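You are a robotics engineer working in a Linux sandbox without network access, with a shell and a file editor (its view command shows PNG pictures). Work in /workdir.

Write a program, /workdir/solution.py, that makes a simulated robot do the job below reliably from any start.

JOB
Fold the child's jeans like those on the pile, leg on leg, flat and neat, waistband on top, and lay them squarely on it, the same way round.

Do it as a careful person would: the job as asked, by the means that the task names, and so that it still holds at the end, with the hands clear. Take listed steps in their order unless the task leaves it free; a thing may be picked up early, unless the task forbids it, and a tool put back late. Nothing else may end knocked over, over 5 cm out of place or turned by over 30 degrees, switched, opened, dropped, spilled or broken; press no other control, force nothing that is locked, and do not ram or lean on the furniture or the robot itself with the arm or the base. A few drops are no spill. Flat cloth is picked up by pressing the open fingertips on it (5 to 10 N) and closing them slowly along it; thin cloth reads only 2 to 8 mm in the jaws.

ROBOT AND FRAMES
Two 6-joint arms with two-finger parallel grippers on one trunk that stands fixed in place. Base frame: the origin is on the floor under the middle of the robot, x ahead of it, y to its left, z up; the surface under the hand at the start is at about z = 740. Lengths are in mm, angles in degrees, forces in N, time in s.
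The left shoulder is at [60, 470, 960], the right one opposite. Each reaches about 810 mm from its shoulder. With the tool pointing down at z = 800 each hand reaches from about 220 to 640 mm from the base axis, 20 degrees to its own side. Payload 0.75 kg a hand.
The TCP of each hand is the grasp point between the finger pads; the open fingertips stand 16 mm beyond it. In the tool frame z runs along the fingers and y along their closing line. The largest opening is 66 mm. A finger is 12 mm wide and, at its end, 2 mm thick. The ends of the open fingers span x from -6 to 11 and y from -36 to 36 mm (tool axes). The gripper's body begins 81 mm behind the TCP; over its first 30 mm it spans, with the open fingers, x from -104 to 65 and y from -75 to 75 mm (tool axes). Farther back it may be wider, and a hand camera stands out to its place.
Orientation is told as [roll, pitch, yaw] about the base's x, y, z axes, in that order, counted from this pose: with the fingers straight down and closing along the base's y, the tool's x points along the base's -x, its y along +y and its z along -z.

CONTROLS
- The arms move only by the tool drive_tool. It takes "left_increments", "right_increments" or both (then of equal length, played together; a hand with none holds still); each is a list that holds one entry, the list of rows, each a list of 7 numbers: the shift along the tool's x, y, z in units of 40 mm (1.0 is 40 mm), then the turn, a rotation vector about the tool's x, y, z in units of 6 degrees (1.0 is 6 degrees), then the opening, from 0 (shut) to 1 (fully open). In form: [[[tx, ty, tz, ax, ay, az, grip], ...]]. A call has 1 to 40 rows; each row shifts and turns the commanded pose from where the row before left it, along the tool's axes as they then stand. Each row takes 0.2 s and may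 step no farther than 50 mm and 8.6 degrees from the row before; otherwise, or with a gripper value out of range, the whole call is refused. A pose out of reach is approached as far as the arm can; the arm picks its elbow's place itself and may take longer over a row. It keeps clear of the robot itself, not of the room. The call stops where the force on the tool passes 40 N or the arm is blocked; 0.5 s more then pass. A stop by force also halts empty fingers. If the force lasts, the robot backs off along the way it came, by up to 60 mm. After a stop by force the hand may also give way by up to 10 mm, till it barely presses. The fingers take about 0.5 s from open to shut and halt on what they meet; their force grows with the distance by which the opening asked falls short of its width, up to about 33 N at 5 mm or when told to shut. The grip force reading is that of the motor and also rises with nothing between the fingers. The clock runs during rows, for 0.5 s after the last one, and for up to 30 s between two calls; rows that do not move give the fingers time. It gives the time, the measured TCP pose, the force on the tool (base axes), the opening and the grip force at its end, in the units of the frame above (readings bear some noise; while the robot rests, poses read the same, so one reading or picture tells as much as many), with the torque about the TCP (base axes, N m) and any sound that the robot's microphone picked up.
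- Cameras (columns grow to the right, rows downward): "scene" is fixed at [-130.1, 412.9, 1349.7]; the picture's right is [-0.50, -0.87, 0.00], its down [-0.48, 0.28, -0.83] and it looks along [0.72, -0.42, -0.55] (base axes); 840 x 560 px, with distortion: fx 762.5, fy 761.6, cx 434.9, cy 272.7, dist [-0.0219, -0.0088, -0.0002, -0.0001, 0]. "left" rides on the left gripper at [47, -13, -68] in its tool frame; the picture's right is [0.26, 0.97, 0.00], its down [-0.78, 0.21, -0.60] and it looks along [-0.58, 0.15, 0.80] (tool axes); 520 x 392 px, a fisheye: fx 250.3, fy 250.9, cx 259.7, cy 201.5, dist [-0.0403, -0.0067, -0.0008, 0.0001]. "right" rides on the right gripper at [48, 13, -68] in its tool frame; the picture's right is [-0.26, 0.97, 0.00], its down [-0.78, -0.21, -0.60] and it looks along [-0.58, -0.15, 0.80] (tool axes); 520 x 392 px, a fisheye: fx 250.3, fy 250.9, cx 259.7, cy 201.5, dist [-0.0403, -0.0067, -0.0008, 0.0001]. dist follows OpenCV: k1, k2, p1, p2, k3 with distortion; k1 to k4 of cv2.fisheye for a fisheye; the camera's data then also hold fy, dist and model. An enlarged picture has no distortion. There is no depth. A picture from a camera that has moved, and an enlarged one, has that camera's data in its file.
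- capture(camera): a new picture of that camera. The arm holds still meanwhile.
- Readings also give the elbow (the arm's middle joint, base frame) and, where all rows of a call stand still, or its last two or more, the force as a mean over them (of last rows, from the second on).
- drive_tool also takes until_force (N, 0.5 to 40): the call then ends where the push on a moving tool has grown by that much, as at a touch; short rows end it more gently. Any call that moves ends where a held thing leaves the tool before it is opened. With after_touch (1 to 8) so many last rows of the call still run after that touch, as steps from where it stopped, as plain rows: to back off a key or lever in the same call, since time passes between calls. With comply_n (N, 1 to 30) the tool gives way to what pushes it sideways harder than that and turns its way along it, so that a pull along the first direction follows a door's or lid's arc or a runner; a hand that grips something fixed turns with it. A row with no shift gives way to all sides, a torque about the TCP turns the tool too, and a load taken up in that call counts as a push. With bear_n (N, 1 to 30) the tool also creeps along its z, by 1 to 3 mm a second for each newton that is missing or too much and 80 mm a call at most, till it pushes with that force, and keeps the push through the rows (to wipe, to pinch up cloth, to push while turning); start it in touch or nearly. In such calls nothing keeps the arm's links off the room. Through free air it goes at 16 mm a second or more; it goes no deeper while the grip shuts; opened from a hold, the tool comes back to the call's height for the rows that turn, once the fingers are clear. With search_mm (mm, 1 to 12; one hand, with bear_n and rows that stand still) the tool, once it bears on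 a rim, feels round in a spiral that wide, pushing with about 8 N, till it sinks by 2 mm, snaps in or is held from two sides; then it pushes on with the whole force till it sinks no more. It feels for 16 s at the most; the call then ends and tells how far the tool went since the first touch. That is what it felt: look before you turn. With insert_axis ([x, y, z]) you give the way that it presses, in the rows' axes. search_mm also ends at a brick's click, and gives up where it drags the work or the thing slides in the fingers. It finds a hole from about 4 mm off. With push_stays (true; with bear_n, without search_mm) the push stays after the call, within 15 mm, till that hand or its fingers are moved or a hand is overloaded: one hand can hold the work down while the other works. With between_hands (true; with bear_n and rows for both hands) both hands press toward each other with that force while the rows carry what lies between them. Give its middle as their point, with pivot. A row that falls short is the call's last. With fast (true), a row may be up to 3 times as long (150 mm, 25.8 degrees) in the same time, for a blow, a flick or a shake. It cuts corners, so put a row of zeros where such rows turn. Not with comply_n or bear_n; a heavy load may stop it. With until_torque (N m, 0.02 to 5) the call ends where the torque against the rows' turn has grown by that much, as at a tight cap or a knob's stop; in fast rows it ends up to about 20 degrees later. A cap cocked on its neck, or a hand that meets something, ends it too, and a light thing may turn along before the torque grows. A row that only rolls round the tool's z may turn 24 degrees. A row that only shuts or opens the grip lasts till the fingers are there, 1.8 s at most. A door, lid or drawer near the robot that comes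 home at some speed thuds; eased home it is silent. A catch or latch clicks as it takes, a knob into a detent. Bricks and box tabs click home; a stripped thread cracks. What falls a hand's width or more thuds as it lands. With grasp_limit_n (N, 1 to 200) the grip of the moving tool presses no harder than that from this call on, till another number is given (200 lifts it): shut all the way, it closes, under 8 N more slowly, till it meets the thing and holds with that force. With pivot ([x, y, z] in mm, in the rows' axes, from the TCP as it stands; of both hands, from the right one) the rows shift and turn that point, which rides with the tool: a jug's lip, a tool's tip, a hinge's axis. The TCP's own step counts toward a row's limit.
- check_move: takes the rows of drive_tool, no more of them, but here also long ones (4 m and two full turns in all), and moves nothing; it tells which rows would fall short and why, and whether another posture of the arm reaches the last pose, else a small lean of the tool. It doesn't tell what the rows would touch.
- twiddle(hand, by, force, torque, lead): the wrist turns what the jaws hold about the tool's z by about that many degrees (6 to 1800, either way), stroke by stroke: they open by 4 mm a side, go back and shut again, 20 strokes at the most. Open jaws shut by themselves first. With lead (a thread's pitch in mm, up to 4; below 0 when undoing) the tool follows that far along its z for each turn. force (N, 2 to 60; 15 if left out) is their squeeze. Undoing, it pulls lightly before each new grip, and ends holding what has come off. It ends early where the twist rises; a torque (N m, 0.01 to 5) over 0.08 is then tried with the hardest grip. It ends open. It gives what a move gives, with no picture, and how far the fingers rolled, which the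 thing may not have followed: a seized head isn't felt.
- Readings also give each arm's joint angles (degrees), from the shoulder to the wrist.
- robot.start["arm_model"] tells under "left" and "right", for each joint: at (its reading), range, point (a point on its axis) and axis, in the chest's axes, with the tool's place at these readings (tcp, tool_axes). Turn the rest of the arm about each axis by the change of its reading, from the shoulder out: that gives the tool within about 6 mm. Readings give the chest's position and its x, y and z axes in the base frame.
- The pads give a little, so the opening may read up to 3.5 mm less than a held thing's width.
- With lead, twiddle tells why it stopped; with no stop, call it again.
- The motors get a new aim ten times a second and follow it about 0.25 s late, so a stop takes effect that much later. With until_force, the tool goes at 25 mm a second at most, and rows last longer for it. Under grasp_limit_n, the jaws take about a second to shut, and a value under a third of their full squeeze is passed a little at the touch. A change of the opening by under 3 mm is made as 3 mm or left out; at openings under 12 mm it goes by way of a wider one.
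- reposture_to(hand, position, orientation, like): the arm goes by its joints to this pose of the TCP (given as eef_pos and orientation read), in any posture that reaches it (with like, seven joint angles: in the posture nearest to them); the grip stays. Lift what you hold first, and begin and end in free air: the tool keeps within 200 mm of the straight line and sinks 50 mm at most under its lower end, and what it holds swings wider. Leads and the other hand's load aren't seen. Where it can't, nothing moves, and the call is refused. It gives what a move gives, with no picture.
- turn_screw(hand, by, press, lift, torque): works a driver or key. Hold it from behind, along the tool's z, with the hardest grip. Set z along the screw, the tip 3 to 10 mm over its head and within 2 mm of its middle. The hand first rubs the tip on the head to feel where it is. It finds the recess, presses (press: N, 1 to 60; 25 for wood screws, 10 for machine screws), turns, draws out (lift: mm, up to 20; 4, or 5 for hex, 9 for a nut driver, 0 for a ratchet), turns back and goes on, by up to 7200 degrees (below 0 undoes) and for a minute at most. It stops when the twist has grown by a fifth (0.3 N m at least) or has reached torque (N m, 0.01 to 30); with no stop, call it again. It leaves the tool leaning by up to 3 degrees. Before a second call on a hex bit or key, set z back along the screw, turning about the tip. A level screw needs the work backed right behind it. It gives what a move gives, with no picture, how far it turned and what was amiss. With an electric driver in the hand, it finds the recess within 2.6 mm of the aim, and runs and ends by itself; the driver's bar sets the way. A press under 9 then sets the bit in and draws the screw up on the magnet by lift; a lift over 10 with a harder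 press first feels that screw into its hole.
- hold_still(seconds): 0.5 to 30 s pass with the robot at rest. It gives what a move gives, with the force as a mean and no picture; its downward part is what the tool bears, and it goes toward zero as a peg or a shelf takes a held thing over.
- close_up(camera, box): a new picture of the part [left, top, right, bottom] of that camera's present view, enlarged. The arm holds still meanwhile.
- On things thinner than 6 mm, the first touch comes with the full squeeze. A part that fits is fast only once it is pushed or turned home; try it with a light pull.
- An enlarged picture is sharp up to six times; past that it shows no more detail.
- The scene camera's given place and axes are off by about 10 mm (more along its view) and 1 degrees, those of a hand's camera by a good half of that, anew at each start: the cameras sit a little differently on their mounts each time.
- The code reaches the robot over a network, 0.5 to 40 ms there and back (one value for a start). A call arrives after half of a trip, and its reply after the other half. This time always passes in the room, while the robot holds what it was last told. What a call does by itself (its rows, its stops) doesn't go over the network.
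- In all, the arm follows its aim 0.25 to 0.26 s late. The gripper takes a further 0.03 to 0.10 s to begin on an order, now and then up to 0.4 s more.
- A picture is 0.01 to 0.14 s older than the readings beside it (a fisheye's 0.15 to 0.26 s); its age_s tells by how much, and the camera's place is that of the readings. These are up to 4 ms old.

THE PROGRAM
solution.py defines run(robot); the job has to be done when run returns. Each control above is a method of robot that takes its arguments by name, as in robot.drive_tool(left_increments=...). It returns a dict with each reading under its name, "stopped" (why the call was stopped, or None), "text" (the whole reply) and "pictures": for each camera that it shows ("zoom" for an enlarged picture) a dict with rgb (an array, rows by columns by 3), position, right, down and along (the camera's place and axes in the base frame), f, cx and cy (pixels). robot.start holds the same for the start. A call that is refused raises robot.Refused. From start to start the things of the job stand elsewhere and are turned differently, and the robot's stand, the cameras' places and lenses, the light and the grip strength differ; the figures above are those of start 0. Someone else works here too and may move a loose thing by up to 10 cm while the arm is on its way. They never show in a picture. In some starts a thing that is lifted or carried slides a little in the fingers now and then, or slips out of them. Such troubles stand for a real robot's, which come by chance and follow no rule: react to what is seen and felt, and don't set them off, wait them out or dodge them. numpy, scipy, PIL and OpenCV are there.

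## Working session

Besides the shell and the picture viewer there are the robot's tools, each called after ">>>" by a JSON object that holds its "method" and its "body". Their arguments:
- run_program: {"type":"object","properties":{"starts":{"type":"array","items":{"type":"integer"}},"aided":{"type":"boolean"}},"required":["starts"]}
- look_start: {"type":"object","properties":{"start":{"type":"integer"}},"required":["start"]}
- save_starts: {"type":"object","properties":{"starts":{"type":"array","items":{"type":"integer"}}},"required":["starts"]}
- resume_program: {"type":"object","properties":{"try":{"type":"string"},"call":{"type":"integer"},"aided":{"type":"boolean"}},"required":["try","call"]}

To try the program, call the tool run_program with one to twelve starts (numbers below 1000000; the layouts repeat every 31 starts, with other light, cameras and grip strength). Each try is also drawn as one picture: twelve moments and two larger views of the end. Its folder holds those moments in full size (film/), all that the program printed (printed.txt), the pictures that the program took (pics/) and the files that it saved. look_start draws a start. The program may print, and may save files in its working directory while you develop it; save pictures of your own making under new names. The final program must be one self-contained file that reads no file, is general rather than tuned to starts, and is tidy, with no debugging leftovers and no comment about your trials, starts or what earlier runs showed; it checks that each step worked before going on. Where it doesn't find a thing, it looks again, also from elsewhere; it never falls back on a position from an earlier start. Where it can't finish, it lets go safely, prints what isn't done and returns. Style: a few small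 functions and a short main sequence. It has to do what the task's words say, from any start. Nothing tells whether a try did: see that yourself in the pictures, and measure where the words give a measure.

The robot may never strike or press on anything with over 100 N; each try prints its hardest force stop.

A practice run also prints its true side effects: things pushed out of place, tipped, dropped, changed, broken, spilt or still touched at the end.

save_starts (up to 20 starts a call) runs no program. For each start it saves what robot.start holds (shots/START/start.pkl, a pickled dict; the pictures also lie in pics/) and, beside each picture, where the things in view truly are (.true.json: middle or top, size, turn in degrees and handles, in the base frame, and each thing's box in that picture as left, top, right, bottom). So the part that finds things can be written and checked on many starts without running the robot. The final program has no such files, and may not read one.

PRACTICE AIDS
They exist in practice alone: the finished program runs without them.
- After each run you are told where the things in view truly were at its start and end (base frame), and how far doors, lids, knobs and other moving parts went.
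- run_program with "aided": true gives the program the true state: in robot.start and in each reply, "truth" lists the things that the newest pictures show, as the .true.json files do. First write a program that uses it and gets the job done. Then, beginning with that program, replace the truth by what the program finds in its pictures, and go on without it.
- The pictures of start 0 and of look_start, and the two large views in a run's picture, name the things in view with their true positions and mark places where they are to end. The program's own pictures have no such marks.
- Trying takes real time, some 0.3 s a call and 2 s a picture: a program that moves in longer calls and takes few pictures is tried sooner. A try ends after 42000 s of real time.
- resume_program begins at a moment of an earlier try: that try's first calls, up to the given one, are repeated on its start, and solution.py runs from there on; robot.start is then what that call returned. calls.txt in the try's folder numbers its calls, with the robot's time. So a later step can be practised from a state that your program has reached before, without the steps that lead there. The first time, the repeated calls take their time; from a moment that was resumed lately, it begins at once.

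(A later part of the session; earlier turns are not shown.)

```bash
cd /workdir/dev; cat core.py
```

```text
import copy
from contextlib import suppress

import cv2
import numpy as np
from scipy import ndimage
from scipy.linalg import block_diag
from scipy.spatial.transform import Rotation
from scipy.stats import siegelslopes

HANDS = ("left", "right")
TABLE = 740.0
UP = np.array([0.0, 0.0, 1.0])
FINGERS_DOWN = np.diag([-1.0, 1.0, -1.0])
TIP = np.array([3.0, 0.0, 16.0])  # between the fingertips, in the tool frame
TIP_CORNERS = np.array([[8.0, -33.0, 16.0], [8.0, 33.0, 16.0]])  # as a hand's camera sees them
WRIST_TO_TIP = 216.0
MOST_STRETCH = 580.0
HALF_OPENING = 33.0
# Spread of the unknown errors: six joint zeros, then the camera's turn and shift on its mount.
ERROR_SPREAD = np.r_[np.radians([1.5, 1.5, 1.5, 4, 2, 6, 0.7, 0.7, 0.7]), 5, 5, 5]
PICTURE_SPREAD = np.r_[np.radians([0.4, 0.4, 0.4]), 1.2, 1.2, 1.2]


class Trouble(Exception):
    """A step that could not be done."""


def check(condition, complaint):
    if not condition:
        raise Trouble(complaint)


# ---------------------------------------------------------------- geometry

def vec(*values):
    return np.array(values, float)


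def turn(rotation_vector):
    return Rotation.from_rotvec(rotation_vector).as_matrix()


def turn_between(a, b):
    return Rotation.from_matrix(b @ a.T).as_rotvec()


def heading(direction):
    return np.degrees(np.arctan2(direction[1], direction[0]))


def bearing(degrees):
    return vec(np.cos(np.radians(degrees)), np.sin(np.radians(degrees)), 0)


def tool(yaw, lean=0.0, toward=0.0):
    """The tool turned by yaw, its fingers swung out of the vertical by lean toward a heading."""
    return turn(np.radians(lean) * bearing(toward - 90)) @ turn(np.radians(yaw) * UP) @ FINGERS_DOWN


def yaw_of(axes):
    return heading(-axes[:, 0])


def joint_motions(model, angles, point):
    """How each joint turns and moves a point on the tool (6 x 6), and the tool's pose."""
    rotation, shift, columns = np.eye(3), np.zeros(3), []
    for axis, place, zero, angle in zip(model["axis"], model["point"], model["at"], angles):
        if any(axis):
            axis, place = rotation @ axis, rotation @ place + shift
            columns.append(np.r_[axis, np.cross(axis, point - model["chest"] - place)])
            step = turn(axis * np.radians(angle - zero))
            rotation, shift = step @ rotation, step @ (shift - place) + place
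    pose = rotation @ model["tcp"] + shift + model["chest"], rotation @ np.transpose(model["tool_axes"])
    return np.transpose(columns), pose


# ---------------------------------------------------------------- arms

class Arms:
    """Both arms, moved and read by the true place of their fingertips."""

    def __init__(self, robot):
        self.robot, self.reply = robot, robot.start
        chest = vec(*self.reply["chest position"])
        self.model = {h: dict(robot.start["arm_model"][h], chest=chest) for h in HANDS}
        self.errors = {h: np.zeros(12) for h in HANDS}
        self.proven = False  # whether a pinch has borne out these errors
        self.grip = {h: 1.0 for h in HANDS}
        self.woods = {h: [] for h in HANDS}
        self.home = {h: self.reading(h) for h in HANDS}
        self.command, self.goal = dict(self.home), {h: self.pose(h) for h in HANDS}

    def reading(self, hand):
        tilt = Rotation.from_euler("xyz", self.reply[hand + "_orientation"], degrees=True)
        return vec(*self.reply[hand + "_eef_pos"]), tilt.as_matrix() @ FINGERS_DOWN

    def angles(self, hand):
        return vec(*self.reply[hand + "_joint angles"])

    def width(self, hand):
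        return self.reply[hand + "_width"]

    def pose(self, hand):
        tcp, axes = self.reading(hand)
        error = joint_motions(self.model[hand], self.angles(hand), tcp)[0] @ self.errors[hand][:6]
        axes = turn(error[:3]) @ axes
        return tcp + error[3:] + axes @ TIP, axes

    def from_shoulder(self, hand, point):
        return point - self.model[hand]["point"][1] - self.model[hand]["chest"]

    def stretch(self, hand, tip, axes):
        """Distance from the shoulder to the wrist."""
        return np.linalg.norm(self.from_shoulder(hand, tip - WRIST_TO_TIP * axes[:, 2]))

    def reachable(self, hand, tip, axes):
        """The pose, with the wrist leaned off the robot's body or toward its shoulder as far as needed."""
        axes = turn(np.radians(np.clip(0.8 * (245 - tip[0]), 0, 30) * (tip[2] < TABLE + 120)) * bearing(90)) @ axes
        step = turn(np.radians(1) * bearing(heading(self.from_shoulder(hand, tip)) - 90))
        for _ in range(80):
            if self.stretch(hand, tip, axes) > MOST_STRETCH:
                axes = step @ axes
        return tip, axes

    def correct(self, errors):
        """Take newly measured errors of the arms into account."""
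        before = {h: self.pose(h) for h in HANDS}
        self.errors = errors
        for hand, (was_at, was_held) in before.items():
            (at, held), (tip, axes) = self.pose(hand), self.goal[hand]
            self.goal[hand] = tip + at - was_at, held @ was_held.T @ axes

    def commands_for(self, hand, poses):
        """The TCP commands that bring the fingertips truly to these successive poses."""
        angles, commands = self.angles(hand), []
        moving = [any(axis) for axis in self.model[hand]["axis"]]
        weights = vec(200, 200, 200, 1, 1, 1)
        for tip, axes in poses:
            tcp = tip - axes @ TIP
            for _ in range(3):
                motions, (at, held) = joint_motions(self.model[hand], angles, tcp)
                error = motions @ self.errors[hand][:6]
                miss = (np.r_[turn_between(held, axes), tcp - at] - error) * weights
                scaled = motions * weights[:, None]
                angles[moving] += np.degrees(np.linalg.solve(scaled.T @ scaled + 200 * np.eye(6), scaled.T @ miss))
            commands.append((tcp - error[3:], turn(-error[:3]) @ axes))
        return commands

    def follow(self, paths, grips=None, **options):
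        """Drive each hand through its list of (tip, axes), one a row."""
        openings = {h: np.linspace(self.grip[h], (grips or {}).get(h, self.grip[h]), len(paths[h]) + 1) for h in paths}
        self.grip.update(grips or {})
        commands = {h: [self.command[h]] + self.commands_for(h, path) for h, path in paths.items()}
        rows = {h: [] for h in paths}
        for i in range(len(next(iter(paths.values())))):
            steps = {h: (c[i + 1][0] - c[i][0], turn_between(c[i][1], c[i + 1][1])) for h, c in commands.items()}
            parts = int(max(max(np.linalg.norm(s) / 49, np.linalg.norm(t) / 0.148) for s, t in steps.values())) + 1
            for hand, (shift, spin) in steps.items():
                for part in range(parts):
                    axes = turn(spin * part / parts) @ commands[hand][i][1]
                    row = np.r_[shift @ axes / 40, np.degrees(spin) @ axes / 6] / parts
                    rows[hand].append([*map(float, row), float(openings[hand][i + 1])])
        for hand, path in paths.items():
            self.command[hand], self.goal[hand] = commands[hand][-1], path[-1]
        for first in range(0, len(next(iter(rows.values()))), 40):
            batch = {h + "_increments": [r[first:first + 40]] for h, r in rows.items()}
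            self.reply = self.robot.drive_tool(**batch, **options)
            if self.reply["stopped"] or "out of reach" in self.reply["text"]:
                for hand in paths:
                    self.command[hand], self.goal[hand] = self.reading(hand), self.pose(hand)
            check(not self.reply["stopped"], f"a move was stopped ({self.reply['stopped']})")

    def move(self, goals, step=45.0, grips=None, **options):
        """Go straight through each hand's (tip, axes), or list of them, at step mm a row."""
        ways = {h: [self.goal[h]] + (g if isinstance(g, list) else [g]) for h, g in goals.items()}
        paths = {h: [] for h in goals}
        for i in range(1, len(next(iter(ways.values())))):
            legs = {h: (w[i][0] - w[i - 1][0], turn_between(w[i - 1][1], w[i][1])) for h, w in ways.items()}
            count = int(max(max(np.linalg.norm(s) / step, np.linalg.norm(t) / 0.135) for s, t in legs.values())) + 1
            for hand, (shift, spin) in legs.items():
                tip, axes = ways[hand][i - 1]
                paths[hand] += [(tip + shift * k / count, turn(spin * k / count) @ axes) for k in range(1, count + 1)]
        self.follow(paths, grips, **options)

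    def shift(self, shifts, **options):
        self.move({h: (self.goal[h][0] + s, self.goal[h][1]) for h, s in shifts.items()}, **options)

    def settle(self, goals):
        """Take out what the soft joints have left between the hands and their goals."""
        trims = {}
        for hand, (tip, axes) in goals.items():
            at, held = self.pose(hand)
            trims[hand] = self.goal[hand][0] + tip - at, axes @ held.T @ self.goal[hand][1]
        self.move(trims)

    def go_home(self, hand):
        """Back to the starting posture, which also makes the commanded pose known again after a stop."""
        place, tilt, angles = (self.robot.start[hand + name] for name in ("_eef_pos", "_orientation", "_joint angles"))
        self.reply = self.robot.reposture_to(hand=hand, position=place, orientation=tilt, like=angles)
        self.command[hand], self.goal[hand] = self.home[hand], self.pose(hand)

    def set_grip(self, grips, **options):
        self.follow({h: [self.goal[h]] for h in grips}, grips, **options)

    def picture(self, hand):
        """A picture of a hand's camera, with how the arm's errors move that camera."""
        picture = self.robot.capture(camera=hand)["pictures"][hand]
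        tcp, axes = self.reading(hand)
        joints = joint_motions(self.model[hand], self.angles(hand), picture["position"])[0]
        picture.update(hand=hand, tool=(tcp, axes), motions=np.hstack([joints, block_diag(axes, axes)]))
        picture["error"] = picture["motions"] @ self.errors[hand]
        self.woods[hand].append(wood_colour(picture))
        picture["wood"] = np.median(self.woods[hand], axis=0)
        picture["layers"] = colour_layers(picture)
        return picture


# ---------------------------------------------------------------- cameras

def light_and_blueness(picture):
    smooth = cv2.GaussianBlur(picture["rgb"].astype(np.float32) + 4, (0, 0), 1)
    return smooth.mean(axis=2), np.log(smooth[..., 2] / smooth[..., 0])


def wood_colour(picture):
    """The brightness and blueness of the bare table in a picture."""
    table = project(picture, grid(range(280, 740, 10), range(-480, 520, 10), TABLE), picture["error"])
    light, blueness = (ndimage.map_coordinates(layer, table.T[::-1], order=0) for layer in light_and_blueness(picture))
    bright = np.percentile(light[light > 20], 80)
    return bright, np.percentile(blueness[light > bright / 2], 20)


def colour_layers(picture):
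    """Per pixel: how much it is denim, its log brightness, and whether it is clear of the dark robot."""
    (light, blueness), (wood_light, wood_blueness) = light_and_blueness(picture), picture["wood"]
    denim = np.clip((blueness - wood_blueness - 0.12) / 0.3, 0, 1)
    clear = cv2.erode((light > 0.46 * wood_light).astype(np.uint8), np.ones((5, 5), np.uint8))
    return np.dstack([denim, np.log(picture["rgb"].mean(axis=2) + 4), clear]).astype(np.float32)


def project(picture, points, error):
    """Pixels of points in a fisheye picture whose camera is off by error (turn, shift)."""
    axes = turn(error[:3]) @ np.transpose([picture["right"], picture["down"], picture["along"]])
    x, y, z = np.moveaxis((points - picture["position"] - error[3:]) @ axes, -1, 0)
    radius = np.hypot(x, y) + 1e-9
    angle = np.minimum(np.arctan2(radius, z), 1.3)
    scale = angle * np.polyval([*picture["dist"][::-1], 1], angle ** 2) / radius
    return np.stack([picture["cx"] + picture["f"] * x * scale, picture["cy"] + picture["fy"] * y * scale], -1)


def sample(picture, points):
    """The picture's layers at a grid of points, and the rays to them."""
    pixels = project(picture, points, picture["error"]).astype(np.float32)
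    layers = cv2.remap(picture["layers"], pixels[..., 0], pixels[..., 1], cv2.INTER_LINEAR)
    return layers, points - picture["position"] - picture["error"][3:]


def grid(xs, ys, z):
    x, y = np.meshgrid(xs, ys, indexing="ij")
    return np.stack([x, y, np.full(x.shape, float(z))], -1)


def fingertip_pixels(pictures, expected):
    """The corners of the two dark fingertips, which stay put while the scene changes."""
    light = np.percentile([p["rgb"].mean(axis=2) for p in pictures], 70, axis=0)
    found = []
    for (u, v), inward in zip(expected.astype(int) - 50, (0.6, -0.6)):
        window = light[v:v + 120, u:u + 100]
        dark = window < np.percentile(window, [2, 70]).mean()
        _, labels, stats, _ = cv2.connectedComponentsWithStats(dark.astype(np.uint8))
        rows, columns = np.nonzero(labels == 1 + np.argmax(stats[1:, cv2.CC_STAT_AREA]))
        corner = np.argmax(inward * columns - rows)
        found.append([u + columns[corner], v + rows[corner]])
    return np.array(found, float)


def errors_from_fingertips(pictures):
    """Mean and covariance of a hand's errors once its camera has seen the fingertips."""
    picture, (tcp, axes) = pictures[0], pictures[0]["tool"]
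    corners, mount = tcp + TIP_CORNERS @ axes.T, picture["motions"] * (np.arange(12) >= 6)
    seen = fingertip_pixels(pictures, project(picture, corners, np.zeros(6))).ravel()
    mean, prior = np.zeros(12), np.diag(ERROR_SPREAD ** 2)
    for _ in range(3):
        pixels = [project(picture, corners, mount @ (mean + 1e-4 * d)).ravel() for d in np.eye(13, 12, -1)]
        slope = np.transpose(pixels[1:] - pixels[0]) / 1e-4
        gain = prior @ slope.T @ np.linalg.inv(slope @ prior @ slope.T + 2.0 * np.eye(4))
        mean = gain @ (seen - pixels[0] + slope @ mean)
    return mean, prior - gain @ slope @ prior


def table_pattern(picture, points, spacing, blur):
    """Outline and grain of the table as one picture shows them: values, weights, slopes by camera error."""
    layers, rays = sample(picture, points)
    steep = -rays[..., 2] / np.linalg.norm(rays, axis=-1)
    seen = ((layers[..., 2] > 0.99) & (steep > 0.35)).astype(np.float32)

    def smooth(layer, size):
        total, weight = (cv2.GaussianBlur(part, (0, 0), size / spacing) for part in (layer * seen, seen))
        return total / (weight + 1e-3)

    grain = smooth(layers[..., 1], max(blur / 2, 2)) - smooth(layers[..., 1], 2 * blur + 4)
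    values = np.dstack([smooth(layers[..., 0], blur), 6 * grain * (blur < 10)])
    weights = seen * np.clip(2 * cv2.GaussianBlur(seen, (0, 0), blur / spacing) - 1, 0, 1) ** 2 * steep ** 2
    gx, gy = np.gradient(values, spacing, axis=(0, 1))
    slope = np.stack([gx, gy, -(gx * rays[..., :1] + gy * rays[..., 1:2]) / rays[..., 2:]], -1)
    slopes = -np.concatenate([np.cross(rays[:, :, None], slope), slope], -1)
    return values.ravel(), np.repeat(weights.ravel(), 2), slopes.reshape(-1, 6)


def align(pictures, covariance, blurs):
    """Shift the pictures' camera errors till they agree on the table; return how far each still differs."""
    start = np.concatenate([p["error"] for p in pictures])
    errors, stiffness = start.copy(), np.linalg.inv(covariance)
    for blur in blurs:
        spacing = min(8, max(3, blur * 0.7))
        points = grid(np.arange(200, 760, spacing), np.arange(-230, 560, spacing), TABLE + 5)
        values, weights, slopes = map(np.array, zip(*(table_pattern(p, points, spacing, blur) for p in pictures)))
        differences = values - np.average(values, 0, weights + 1e-9)
        shared = weights * (weights.sum(0) > weights + 0.05)
        misfit = np.sqrt((shared * differences ** 2).sum(1) / (shared.sum(1) + 1e-9))
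        weights = weights / (1 + (differences / 0.15) ** 2) * 25 * (spacing / blur) ** 2 + 1e-9
        differences = values - np.average(values, 0, weights)
        weighted = slopes * weights[..., None]
        common = np.hstack(weighted) / np.sqrt(weights.sum(0))[:, None]
        normal = block_diag(*(weighted.transpose(0, 2, 1) @ slopes)) - common.T @ common
        pull = np.einsum("npk,np->nk", weighted, differences).ravel()
        errors -= np.linalg.solve(normal + stiffness, pull + stiffness @ (errors - start))
        for picture, error in zip(pictures, errors.reshape(-1, 6)):
            picture["error"] = error.copy()
    return misfit


def calibrate(pictures):
    """Each hand's errors from pictures of the same table, and how far the pictures still differ."""
    priors = [errors_from_fingertips([p for p in pictures if p["hand"] == h]) for h in HANDS]
    mean, spread = np.concatenate([m for m, _ in priors]), block_diag(*(c for _, c in priors))
    motions = np.vstack([np.hstack([p["motions"] * (p["hand"] == h) for h in HANDS]) for p in pictures])
    covariance = motions @ spread @ motions.T + np.diag(np.tile(PICTURE_SPREAD ** 2, len(pictures)))
    for picture, error in zip(pictures, (motions @ mean).reshape(-1, 6)):
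        picture["error"] = error
    misfit = align(pictures, covariance, [30] * 3 + [14] * 3 + [6] * 4 + [3] * 4)
    found = np.concatenate([p["error"] for p in pictures]) - motions @ mean
    mean = mean + spread @ motions.T @ np.linalg.solve(covariance, found)
    return dict(zip(HANDS, mean.reshape(2, 12))), misfit


def top_view(pictures, points):
    """Denim share, log brightness and coverage at a grid of points, from the steepest clear views."""
    total, cover = 0, 1e-9
    for picture in pictures:
        layers, rays = sample(picture, points)
        weight = (layers[..., 2] > 0.99) * (rays[..., 2] / np.linalg.norm(rays, axis=-1)) ** 8
        total, cover = total + layers[..., :2] * weight[..., None], cover + weight
    return total[..., 0] / cover, total[..., 1] / cover, cover > 1e-3
```

```bash
cd /workdir/dev; cat see.py
```

```text
# ---------------------------------------------------------------- finding the cloth

PILE_TOP = TABLE + 52
CELL = 2.5


def sides(u, v):
    """Slice by slice along u: where the slice is, and its least and greatest v."""
    slices = np.round((u - u.min()) / 5).astype(int)
    filled = np.unique(slices)
    return u.min() + 5 * filled, ndimage.minimum(v, slices, filled), ndimage.maximum(v, slices, filled)


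def slant(u, v):
    """The angle of the line on which most of the points lie."""
    near = np.abs(v - np.polyval(siegelslopes(v, u), u)) < 5
    return np.degrees(np.arctan(np.polyfit(u[near], v[near], 1)[0]))


class Outline:
    """Cloth seen from above, with axes of its own: u along it from its first end, v leftward from its middle."""

    def __init__(self, points, direction, guide=0.5, skip=0.0):
        """Square up to the right side (guide 0) or the middle line (0.5), leaving out a first share."""
        self.points = points = points * [1, 1, 0]
        for _ in range(3):
            u, right, left = sides(points @ bearing(direction), points @ bearing(direction + 90))
            first = int(skip * len(u))
            direction += slant(u[first:], (right + guide * (left - right))[first:])
        self.direction, self.along, self.across = direction, bearing(direction), bearing(direction + 90)
        _, right, left = sides(points @ self.along, points @ self.across)
        _, start, end = sides(points @ self.across, points @ self.along)
        (right, start), (left, end) = [[np.percentile(side, share) for side in pair]
                                       for pair, share in (((right, start), 20), ((left, end), 80))]
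        self.origin = start * self.along + (right + left) / 2 * self.across
        self.length, self.width = end - start, left - right

    def at(self, u, v, z=0.0):
        return self.origin + u * self.along + v * self.across + (TABLE + z) * UP

    def middle(self):
        return self.at(self.length / 2, 0)

    def place_of(self, point):
        return (point - self.origin) @ self.along, (point - self.origin) @ self.across

    def placed(self, origin, direction):
        """The same outline moved to another origin and direction."""
        moved = copy.copy(self)
        moved.origin, moved.direction = origin * [1, 1, 0], direction
        moved.along, moved.across = bearing(direction), bearing(direction + 90)
        moved.points = moved.origin + np.transpose(self.place_of(self.points)) @ [moved.along, moved.across]
        return moved

    def to_edge(self, point, outward):
        """How far the cloth goes on from a point toward a heading."""
        offsets = self.points - point
        return np.max(offsets[np.abs(offsets @ bearing(outward + 90)) < 3] @ bearing(outward), initial=0)

    def middle_at(self, u):
        """The middle of the cloth across, at u."""
        along, across = self.place_of(self.points)
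        return np.mean(across[np.abs(along - u) < 8])


def denim_patches(pictures, z, least_width, without=None):
    """The points of each patch of denim at height z that is nowhere narrower than least_width."""
    points = grid(np.arange(160, 790, CELL), np.arange(-600, 600, CELL), z)
    denim = ndimage.binary_fill_holes(top_view(pictures, points)[0] > 0.5)
    if without:
        u, v = without.place_of(points)
        denim &= (np.abs(u - without.length / 2) > without.length / 2 + 6) | (np.abs(v) > without.width / 2 + 6)
    radius = least_width / 2 / CELL
    cores, count = ndimage.label(ndimage.distance_transform_edt(denim) > radius)
    patches = [points[denim & (ndimage.distance_transform_edt(cores != n + 1) < 1.45 * radius)] for n in range(count)]
    return [patch for patch in patches if len(patch) * CELL ** 2 > 20000]


def waistband_mark(pictures, pile):
    """How much more the seams of a waistband show near the pile's last end than near its first."""
    u, v, z = np.split(grid(np.arange(8, pile.length - 8), np.linspace(-0.1, 0.3, 30) * pile.width, PILE_TOP), 3, -1)
    light = top_view(pictures, pile.at(u, v, z - TABLE))[1]
    lines = np.median(np.abs(ndimage.gaussian_filter(light, 1.5) - ndimage.gaussian_filter(light, (5, 1.5))), axis=1)
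    return lines[-40:].max() / (lines[:40].max() + 1e-9)


def find_pile(pictures):
    """The pile's top, with u running away from the robot."""
    patches = [patch for patch in denim_patches(pictures, PILE_TOP, 135) if len(patch) * CELL ** 2 < 70000]
    check(patches, "I see no pile")
    points = min(patches, key=lambda patch: patch[:, 1].mean())
    _, size, angle = cv2.minAreaRect(points[:, :2].astype(np.float32))
    return Outline(points, (angle + 90 * (size[0] < size[1]) + 90) % 180 - 90)


def find_wall(pictures):
    """The y of the dark gap between the table and the wall on its left."""
    ys = np.arange(600, 760, 2.0)
    _, light, covered = top_view(pictures, grid(np.arange(280, 560, 5), ys, TABLE))
    return ys[np.argmin(np.median(np.where(covered, light, np.inf), axis=0))]


def find_jeans(pictures, pile, direction):
    """The jeans on the table, however far they are folded, with u running about toward a heading."""
    def points_at(height):
        patches = denim_patches(pictures, TABLE + height, 20, without=pile)
        check(patches, "I don't see the jeans")
        return max(patches, key=len)

    rough = Outline(points_at(12), direction)
    if rough.width > 1.5 * pile.width:
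        return Outline(points_at(6), rough.direction)
    if rough.length > 1.5 * pile.length:
        return Outline(rough.points, rough.direction, guide=0, skip=0.4)
    return Outline(points_at(22), rough.direction)


def legs_apart(jeans):
    """Whether the outline is whole at its first end and split in two toward its last."""
    u, v = jeans.place_of(jeans.points)
    return jeans.width > 280 and np.mean(u[np.abs(v) < 15]) < 0.3 * jeans.length


def size_gap(a, b):
    return max(abs(a.length - b.length), abs(a.width - b.width))


def bare_share(picture, cloth):
    """How much of the cloth's outline near the camera shows the table instead."""
    layers, rays = sample(picture, cloth.points[None, ::4] + (TABLE + 6) * UP)
    near = (layers[..., 2] > 0.99) & (np.linalg.norm(rays[..., :2], axis=-1) < 220)
    return np.sum(near & (layers[..., 0] < 0.5)) / (np.sum(near) + 1)
```

```bash
cd /workdir/dev; ./final.sh; cat final.sh build.sh e2.py e0.py dbg.py score.py bias.py raw.py; python3 score.py 025; python3 score.py 023; python3 score.py 022
```

```text
built
941 solution.py
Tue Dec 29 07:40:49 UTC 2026
#!/bin/bash
cd /workdir; cat dev/head.py dev/core.py dev/see.py dev/job.py | grep -v '# dev$' > solution.py; python3 -c "import solution" && echo built; wc -l solution.py; awk 'length>120{print FILENAME": "FNR": "length}' solution.py; date
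#!/bin/bash
# build.sh eN [state] -> solution.py
cd /workdir; python3 - > dev/keys.py <<'P'
import glob,pickle
K={}
for f in glob.glob('shots/*/start.pkl'):
    s=pickle.load(open(f,'rb')); K[(s['left_eef_pos'][0],s['right_eef_pos'][0])]=int(f.split('/')[1])
print('\nKEYS =',K)
P
cat dev/core.py dev/see.py dev/job.py dev/dbg.py dev/keys.py ${2:+dev/state.py} dev/$1.py > solution.py; python3 -c "import solution" && echo built; date
INJECT = None
VAR = {5: dict(INJECT='doubled'), 6: dict(INJECT='packet'), 10: dict(INJECT='pile'), 16: dict(INJECT='jeans'), 20: dict(INJECT='strip')}
def once(name):
    global INJECT
    if INJECT == name:
        INJECT = None; log('INJECTED', name); return True
_scoop, _end, _lift, _far, _follow_pile = scoop, look_at_free_end, lift_packet, fold_leg_on_leg, follow_pile
def scoop(arms, hand, cloth, wall, depth, thickness):
    if SAVE['tag'] == 'hem' and once('hem'): thickness = 20
    if SAVE['tag'] == 'waist' and once('strip'): thickness = 30
    if SAVE['tag'] == 'scoop' and once('packet'): thickness = 30
    return _scoop(arms, hand, cloth, wall, depth, thickness)
def look_at_free_end(arms, strip, pile):
    r = _end(arms, strip, pile); check(not (SAVE['tag'] == 'doubled' and once('doubled')), 'injected'); return r
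def fold_leg_on_leg(arms, jeans):
    return _far(arms, jeans.placed(jeans.origin + vec(5, -45, 0), jeans.direction) if once('jeans') else jeans)
def follow_pile(pile, before, now):
    if once('pile'):
        def moved(o):
            m = o.middle() + vec(-20, 55, 0); return o.placed(m - o.length / 2 * bearing(o.direction - 14), o.direction - 14)
        pile, before = moved(pile), moved(before)
    return _follow_pile(pile, before, now)
VAR = {}


# ================================================================ dev harness
import pickle, traceback, time
np.set_printoptions(suppress=True, linewidth=250, precision=1)
SAVE = {"pics": [], "marks": {}, "seen": []}
def log(*a):
    with open('log.txt', 'a') as f: print(*[round(float(x), 1) if isinstance(x, (float, np.floating)) else x for x in a], file=f)
def note(*a): log('  >', *a)
def seen(name, o):
    SAVE['seen'].append((name, SAVE.get('tag'), dict(o.__dict__)))
    log('  > SEEN', name, 'origin', o.origin[:2], 'dir', o.direction, 'L', o.length, 'W', o.width)
class Proxy:
    def __init__(s, robot):
        s.r = robot; s.start = robot.start; s.Refused = robot.Refused; s.things = {}; s.n = 0; s.last_drive = 0; s.note(robot.start)
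    def note(s, rep):
        tr = rep.get('truth')
        if tr:
            for t in (tr['things'] if isinstance(tr, dict) else tr):
                if t['name'] == 'folded jeans' and t['centre'][2] < 770: continue
                old = s.things.get(t['name']); s.things[t['name']] = t
                if t['name'] == 'folded jeans' and (old is None or np.abs(np.array(old['centre']) - t['centre']).max() > 1.5): log('      truth pile', t['centre'], t['yaw'])
                if t['name'] == 'small jeans' and (old is None or np.abs(np.array(old['own_corners']) - t['own_corners']).max() > 1.5):
                    log('      truth own', np.array(t['own_corners']).astype(int).tolist(), 'box', np.array(t['corners']).astype(int)[:, :2].tolist(), 'top', t['top_z'], 'neck', t.get('neck'))
    def __getattr__(s, name):
        def call(**kw):
            rep = getattr(s.r, name)(**kw); s.n += 1; s.note(rep); s.last_drive = s.n if name == 'drive_tool' else s.last_drive; return rep
        return call
_follow, _picture = Arms.follow, Arms.picture
def follow(self, paths, grips=None, **options):
    want = {h: p[-1] for h, p in paths.items()}
    try: _follow(self, paths, grips, **options)
    finally: report(self, want)
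def report(self, want):
    r = self.reply
    for h, (tip, axes) in want.items():
        at, held = self.pose(h)
        log(f"#{self.robot.n} t={r['t']:.1f} {h[0]} goal={tip.round().astype(int).tolist()} off={(at-tip).round().astype(int).tolist()} ang={np.degrees(np.linalg.norm(turn_between(axes,held))):.0f} F={np.round(r[h+'_wrist_force']).astype(int).tolist()} w={r[h+'_width']}")
    for l in r['text'].split('\n'):
        if l and not l.startswith(('left_', 'right_', 'chest', 't:', 'left joints', 'right joints', 'stops so far', 'hardest press')): log('   !!', l[:260])
def picture(self, hand):
    p = _picture(self, hand); p['tag'] = SAVE.get('tag', ''); p['t'] = self.reply['t']; p['truth'] = dict(self.robot.things); p['tip'] = self.pose(hand); SAVE['pics'].append(p); SAVE['errors'] = self.errors; return p
Arms.follow, Arms.picture = follow, picture
_init = Arms.__init__
def init(self, robot):
    _init(self, robot); ARMS.append(self); SAVE['arm_model'] = robot.start['arm_model']
Arms.__init__, ARMS = init, []
def tag(name):
    SAVE['tag'] = name; log('==', name)
    if ARMS:
        a = ARMS[-1]
        SAVE.setdefault('states', {})[name] = dict(call=a.robot.last_drive, command=dict(a.command), goal=dict(a.goal), grip=dict(a.grip), tcp={h: a.reading(h)[0] for h in HANDS}, seen={n: o for n, t, o in SAVE['seen']})
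def scene(arms, box=None):
    rep = arms.robot.close_up(camera='scene', box=box) if box else arms.robot.capture(camera='scene')
    SAVE.setdefault('scenes', []).append((SAVE.get('tag'), cv2.imencode('.jpg', next(iter(rep['pictures'].values()))['rgb'])[1]))
main = run
def run(robot):
    key = robot.start['left_eef_pos'][0], robot.start['right_eef_pos'][0]
    start = KEYS.get(key); globals().update(VAR.get(start, {})); log('start', start, VAR.get(start))
    try:
        main(Proxy(robot))
    except Exception:
        log(traceback.format_exc())
    for p in SAVE['pics']: p.pop('layers', None); p['jpg'] = cv2.imencode('.jpg', p.pop('rgb'), [1, 96])[1]
    pickle.dump(SAVE, open('log.pkl', 'wb'))
# score.py RUN : true final geometry in the pile's frame (u toward waistband, v left)
from show import *
import re
def frame(S):
    T=S['pics'][-1]['truth']; P=T['folded jeans']; d=P['yaw']+90; c=vec(*P['centre'][:2],0)
    return T,(lambda q:np.round([(np.r_[q[:2],0]-c)@bearing(d),(np.r_[q[:2],0]-c)@bearing(d+90)]).astype(int))
for d in sorted(glob.glob(f'/workdir/runs/{sys.argv[1]}_*'),key=lambda d:int(d.split('start')[-1])):
    S=pickle.load(open(d+'/log.pkl','rb'))
    try: T,f=frame(S)
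    except KeyError: print(d,'no truth'); continue
    J=T['small jeans']; B=np.array([f(vec(*q)) for q in J['corners']]); O=np.array([f(vec(*q)) for q in J['own_corners']])
    print(d.split('start')[-1].rjust(6),'box',B.tolist(),'mid',f(vec(*J['centre'])),'neck',f(vec(*J['neck'])),'waist',O[2:].tolist(),'hems',O[:2].tolist(),'top',J['top_z'])
from show import *
import sys; sys.path.insert(0,'/workdir')
import solution as J
rows=[]
for run in sys.argv[1].split(','):
  for d in sorted(glob.glob(f'/workdir/runs/{run}_*'),key=lambda d:int(d.split('start')[-1])):
    S=pickle.load(open(d+'/log.pkl','rb')); seen={n:o for n,t,o in S['seen']}
    if 'end' not in seen: continue
    p,e=seen['pile'],seen['end']; mid=lambda o:o['origin']+o['along']*o['length']/2
    c=mid(e)-mid(p); T=S['pics'][-1]['truth']; P=T['folded jeans']; j=seen['jeans']
    tc=mid(p)-vec(*P['centre'][:2],0); dd=P['yaw']+90
    B=np.array(T['small jeans']['corners'])*[1,1,0]-vec(*P['centre'][:2],0); u,v=B@bearing(dd),B@bearing(dd+90)
    rows.append([c@p['along'],c@p['across'],e['direction']-p['direction'],e['length']-p['length'],e['width']-p['width'],tc@bearing(dd),tc@bearing(dd+90),p['direction']-dd,j['length'],j['width'],u.min(),u.max(),v.min(),v.max(),p['origin'][0],p['direction']])
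    print(d[-11:].ljust(12),np.round(rows[-1],1))
print('   end-pile: u v turn dL dW | pile est err: u v dir | packet L W | true u,u,v,v | pile x, dir'); print(np.median(rows,0),'\n',np.std(rows,0))
# raw.py RUN tag idx[,idx] cols W [starts] [crop x0,y0,x1,y1]
from show import *
run,tag,idx,cols,W=sys.argv[1:6]; W=int(W)
ds=sorted(glob.glob(f'/workdir/runs/{run}_*'),key=lambda d:int(''.join(c for c in d.split('start')[-1] if c.isdigit()) or 0))
if len(sys.argv)>6 and sys.argv[6]!='all': ds=[d for s in sys.argv[6].split(',') for d in ds if d.split('start')[-1]==s]
crop=[int(c) for c in sys.argv[7].split(',')] if len(sys.argv)>7 else None
ims=[]
for d in ds:
    S=load(d)
    ps=[p for p in S['pics'] if p['tag'] in tag.split(',')]
    for i in idx.split(','):
        if int(i)>=len(ps) or not ps: ims.append(np.zeros((10,10,3),np.uint8)); continue
        im=ps[int(i)]['rgb'].astype(np.float32); im=np.clip(im*165/np.percentile(im.mean(2),90),0,255).astype(np.uint8)
        if crop: im=im[crop[1]:crop[3],crop[0]:crop[2]]
        im=cv2.resize(im,(W,W*im.shape[0]//im.shape[1]),interpolation=cv2.INTER_CUBIC)
        cv2.putText(im,d.split('start')[-1]+' '+ps[int(i)]['tag']+' '+i,(5,15),0,0.5,(255,255,0),1); ims.append(im)
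sheet(ims,int(cols))
     2 box [[125, -72], [115, 87], [-118, 77], [-119, -81]] mid [10 -3] neck [113  84] waist [[118, -17], [105, -30]] hems [[-12, -85], [-22, -82]] top 846.0
     5 box [[99, 87], [-131, 72], [-125, -86], [119, -73]] mid [ 1 -8] neck [96 83] waist [[106, -15], [92, -26]] hems [[-15, -96], [-18, -93]] top 851.0
     6 box [[120, -76], [103, 80], [-121, 72], [-124, -90]] mid [ 4 -9] neck [100  73] waist [[104, -20], [90, -43]] hems [[-25, -86], [-22, -88]] top 842.0
    10 box [[116, 89], [-118, 77], [-118, -82], [119, -74]] mid [ 9 -1] neck [115  85] waist [[118, -15], [104, -30]] hems [[-27, -82], [-28, -74]] top 848.0
    15 box [[114, 92], [-125, 75], [-120, -81], [118, -70]] mid [5 1] neck [112  92] waist [[117, -16], [109, -20]] hems [[-17, -89], [-27, -73]] top 845.0
    16 box [[112, -81], [106, 79], [-126, 69], [-125, -89]] mid [  0 -10] neck [104  77] waist [[107, -31], [94, -37]] hems [[-34, -88], [-48, -81]] top 846.0
    20 box [[84, -72], [88, 82], [-155, 70], [-153, -86]] mid [-27  -6] neck [86 81] waist [[92, -25], [75, -31]] hems [[-47, -84], [-62, -77]] top 851.0
    24 box [[104, -91], [101, 89], [-132, 73], [-131, -100]] mid [ -7 -11] neck [94 70] waist [[110, 5], [99, -31]] hems [[-33, -107], [-41, -84]] top 844.0
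  1002 box [[109, 89], [-127, 71], [-126, -87], [111, -76]] mid [ 0 -6] neck [108  87] waist [[114, -16], [101, -29]] hems [[-29, -90], [-32, -85]] top 847.0
  1007 box [[107, 95], [-122, 80], [-124, -86], [115, -71]] mid [2 0] neck [103  88] waist [[112, -6], [102, -26]] hems [[-20, -89], [-21, -75]] top 845.0
     2 box [[129, -68], [106, 96], [-122, 73], [-114, -85]] mid [10 -1] neck [105  91] waist [[115, -6], [103, -22]] hems [[-13, -92], [-20, -86]] top 846.0
    15 box [[114, 106], [-119, 86], [-114, -82], [128, -63]] mid [10  9] neck [113 101] waist [[124, 1], [112, -17]] hems [[-7, -87], [-23, -59]] top 842.0
    17 box [[112, 96], [-120, 70], [-111, -88], [125, -65]] mid [ 9 -1] neck [109  92] waist [[120, -5], [107, -23]] hems [[-18, -88], [-25, -78]] top 845.0
    18 box [[128, -70], [117, 94], [-113, 74], [-107, -85]] mid [16 -3] neck [112  85] waist [[126, -4], [108, -28]] hems [[-18, -91], [-26, -83]] top 843.0
    19 box [[130, -65], [116, 94], [-117, 78], [-113, -80]] mid [13  1] neck [113  89] waist [[120, -8], [104, -27]] hems [[-14, -85], [-12, -75]] top 844.0
    22 box [[114, 93], [-110, 76], [-109, -89], [127, -70]] mid [13 -2] neck [110  87] waist [[122, -7], [106, -30]] hems [[-23, -84], [-29, -76]] top 842.0
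    23 box [[122, -62], [109, 95], [-121, 76], [-116, -81]] mid [8 4] neck [106  88] waist [[115, -7], [99, -27]] hems [[-24, -78], [-27, -77]] top 843.0
    24 box [[122, -72], [114, 103], [-118, 78], [-114, -90]] mid [ 8 -1] neck [111  92] waist [[121, 8], [110, -20]] hems [[-18, -94], [-20, -85]] top 848.0
    25 box [[120, 89], [-116, 74], [-109, -84], [123, -64]] mid [13  1] neck [115  86] waist [[125, -13], [107, -30]] hems [[-20, -70], [-19, -77]] top 847.0
    28 box [[127, -65], [109, 101], [-122, 75], [-113, -83]] mid [11  1] neck [108  98] waist [[120, -3], [104, -20]] hems [[-13, -82], [-16, -83]] top 843.0
    29 box [[113, -66], [110, 89], [-119, 87], [-110, -79]] mid [7 3] neck [110  89] waist [[111, -30], [95, -25]] hems [[-33, -71], [-42, -76]] top 841.0
    30 box [[128, -67], [112, 96], [-117, 76], [-112, -83]] mid [13  1] neck [111  92] waist [[121, -9], [104, -26]] hems [[-17, -77], [-19, -74]] top 843.0
     1 box [[133, 82], [-100, 59], [-90, -100], [144, -77]] mid [ 33 -11] neck [131  78] waist [[143, -20], [128, -40]] hems [[9, -83], [11, -84]] top 839.0
     2 box [[128, -53], [113, 86], [-121, 79], [-116, -80]] mid [8 1] neck [111  84] waist [[111, -16], [97, -27]] hems [[-13, -83], [-22, -71]] top 859.0
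     3 box [[121, -63], [106, 90], [-128, 71], [-121, -87]] mid [ 3 -3] neck [104  88] waist [[112, -19], [99, -28]] hems [[-20, -84], [-24, -80]] top 846.0
     4 box [[126, -73], [112, 91], [-112, 76], [-111, -90]] mid [11 -5] neck [108  85] waist [[118, -5], [104, -29]] hems [[-24, -94], [-23, -85]] top 844.0
     5 box [[75, 126], [-151, 86], [-137, -71], [97, -46]] mid [-19  21] neck [ 75 122] waist [[93, 48], [85, 21]] hems [[-43, -64], [-48, -65]] top 844.0
     6 box [[125, -78], [110, 76], [-115, 70], [-118, -94]] mid [ 10 -12] neck [107  67] waist [[112, -22], [95, -49]] hems [[-20, -93], [-18, -91]] top 842.0
     7 box [[133, -70], [111, 90], [-109, 73], [-109, -93]] mid [14 -3] neck [108  83] waist [[118, -11], [105, -34]] hems [[-14, -91], [-22, -74]] top 840.0
     9 box [[111, 93], [-122, 70], [-116, -88], [133, -67]] mid [11 -1] neck [109  89] waist [[115, -11], [105, -27]] hems [[-3, -86], [-15, -80]] top 845.0
    10 box [[108, 70], [-124, 56], [-118, -103], [118, -84]] mid [  4 -22] neck [107  68] waist [[113, -37], [97, -47]] hems [[-33, -100], [-34, -96]] top 848.0
    13 box [[126, -67], [115, 102], [-115, 78], [-112, -84]] mid [10  2] neck [114  97] waist [[123, -2], [113, -18]] hems [[-13, -84], [-17, -79]] top 847.0
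    16 box [[124, -63], [100, 89], [-128, 67], [-116, -91]] mid [ 5 -3] neck [100  89] waist [[108, -23], [97, -25]] hems [[-20, -84], [-35, -75]] top 846.0
    26 box [[131, -72], [123, 91], [-105, 76], [-107, -89]] mid [17 -3] neck [120  85] waist [[126, -7], [114, -31]] hems [[-13, -88], [-17, -83]] top 846.0
```

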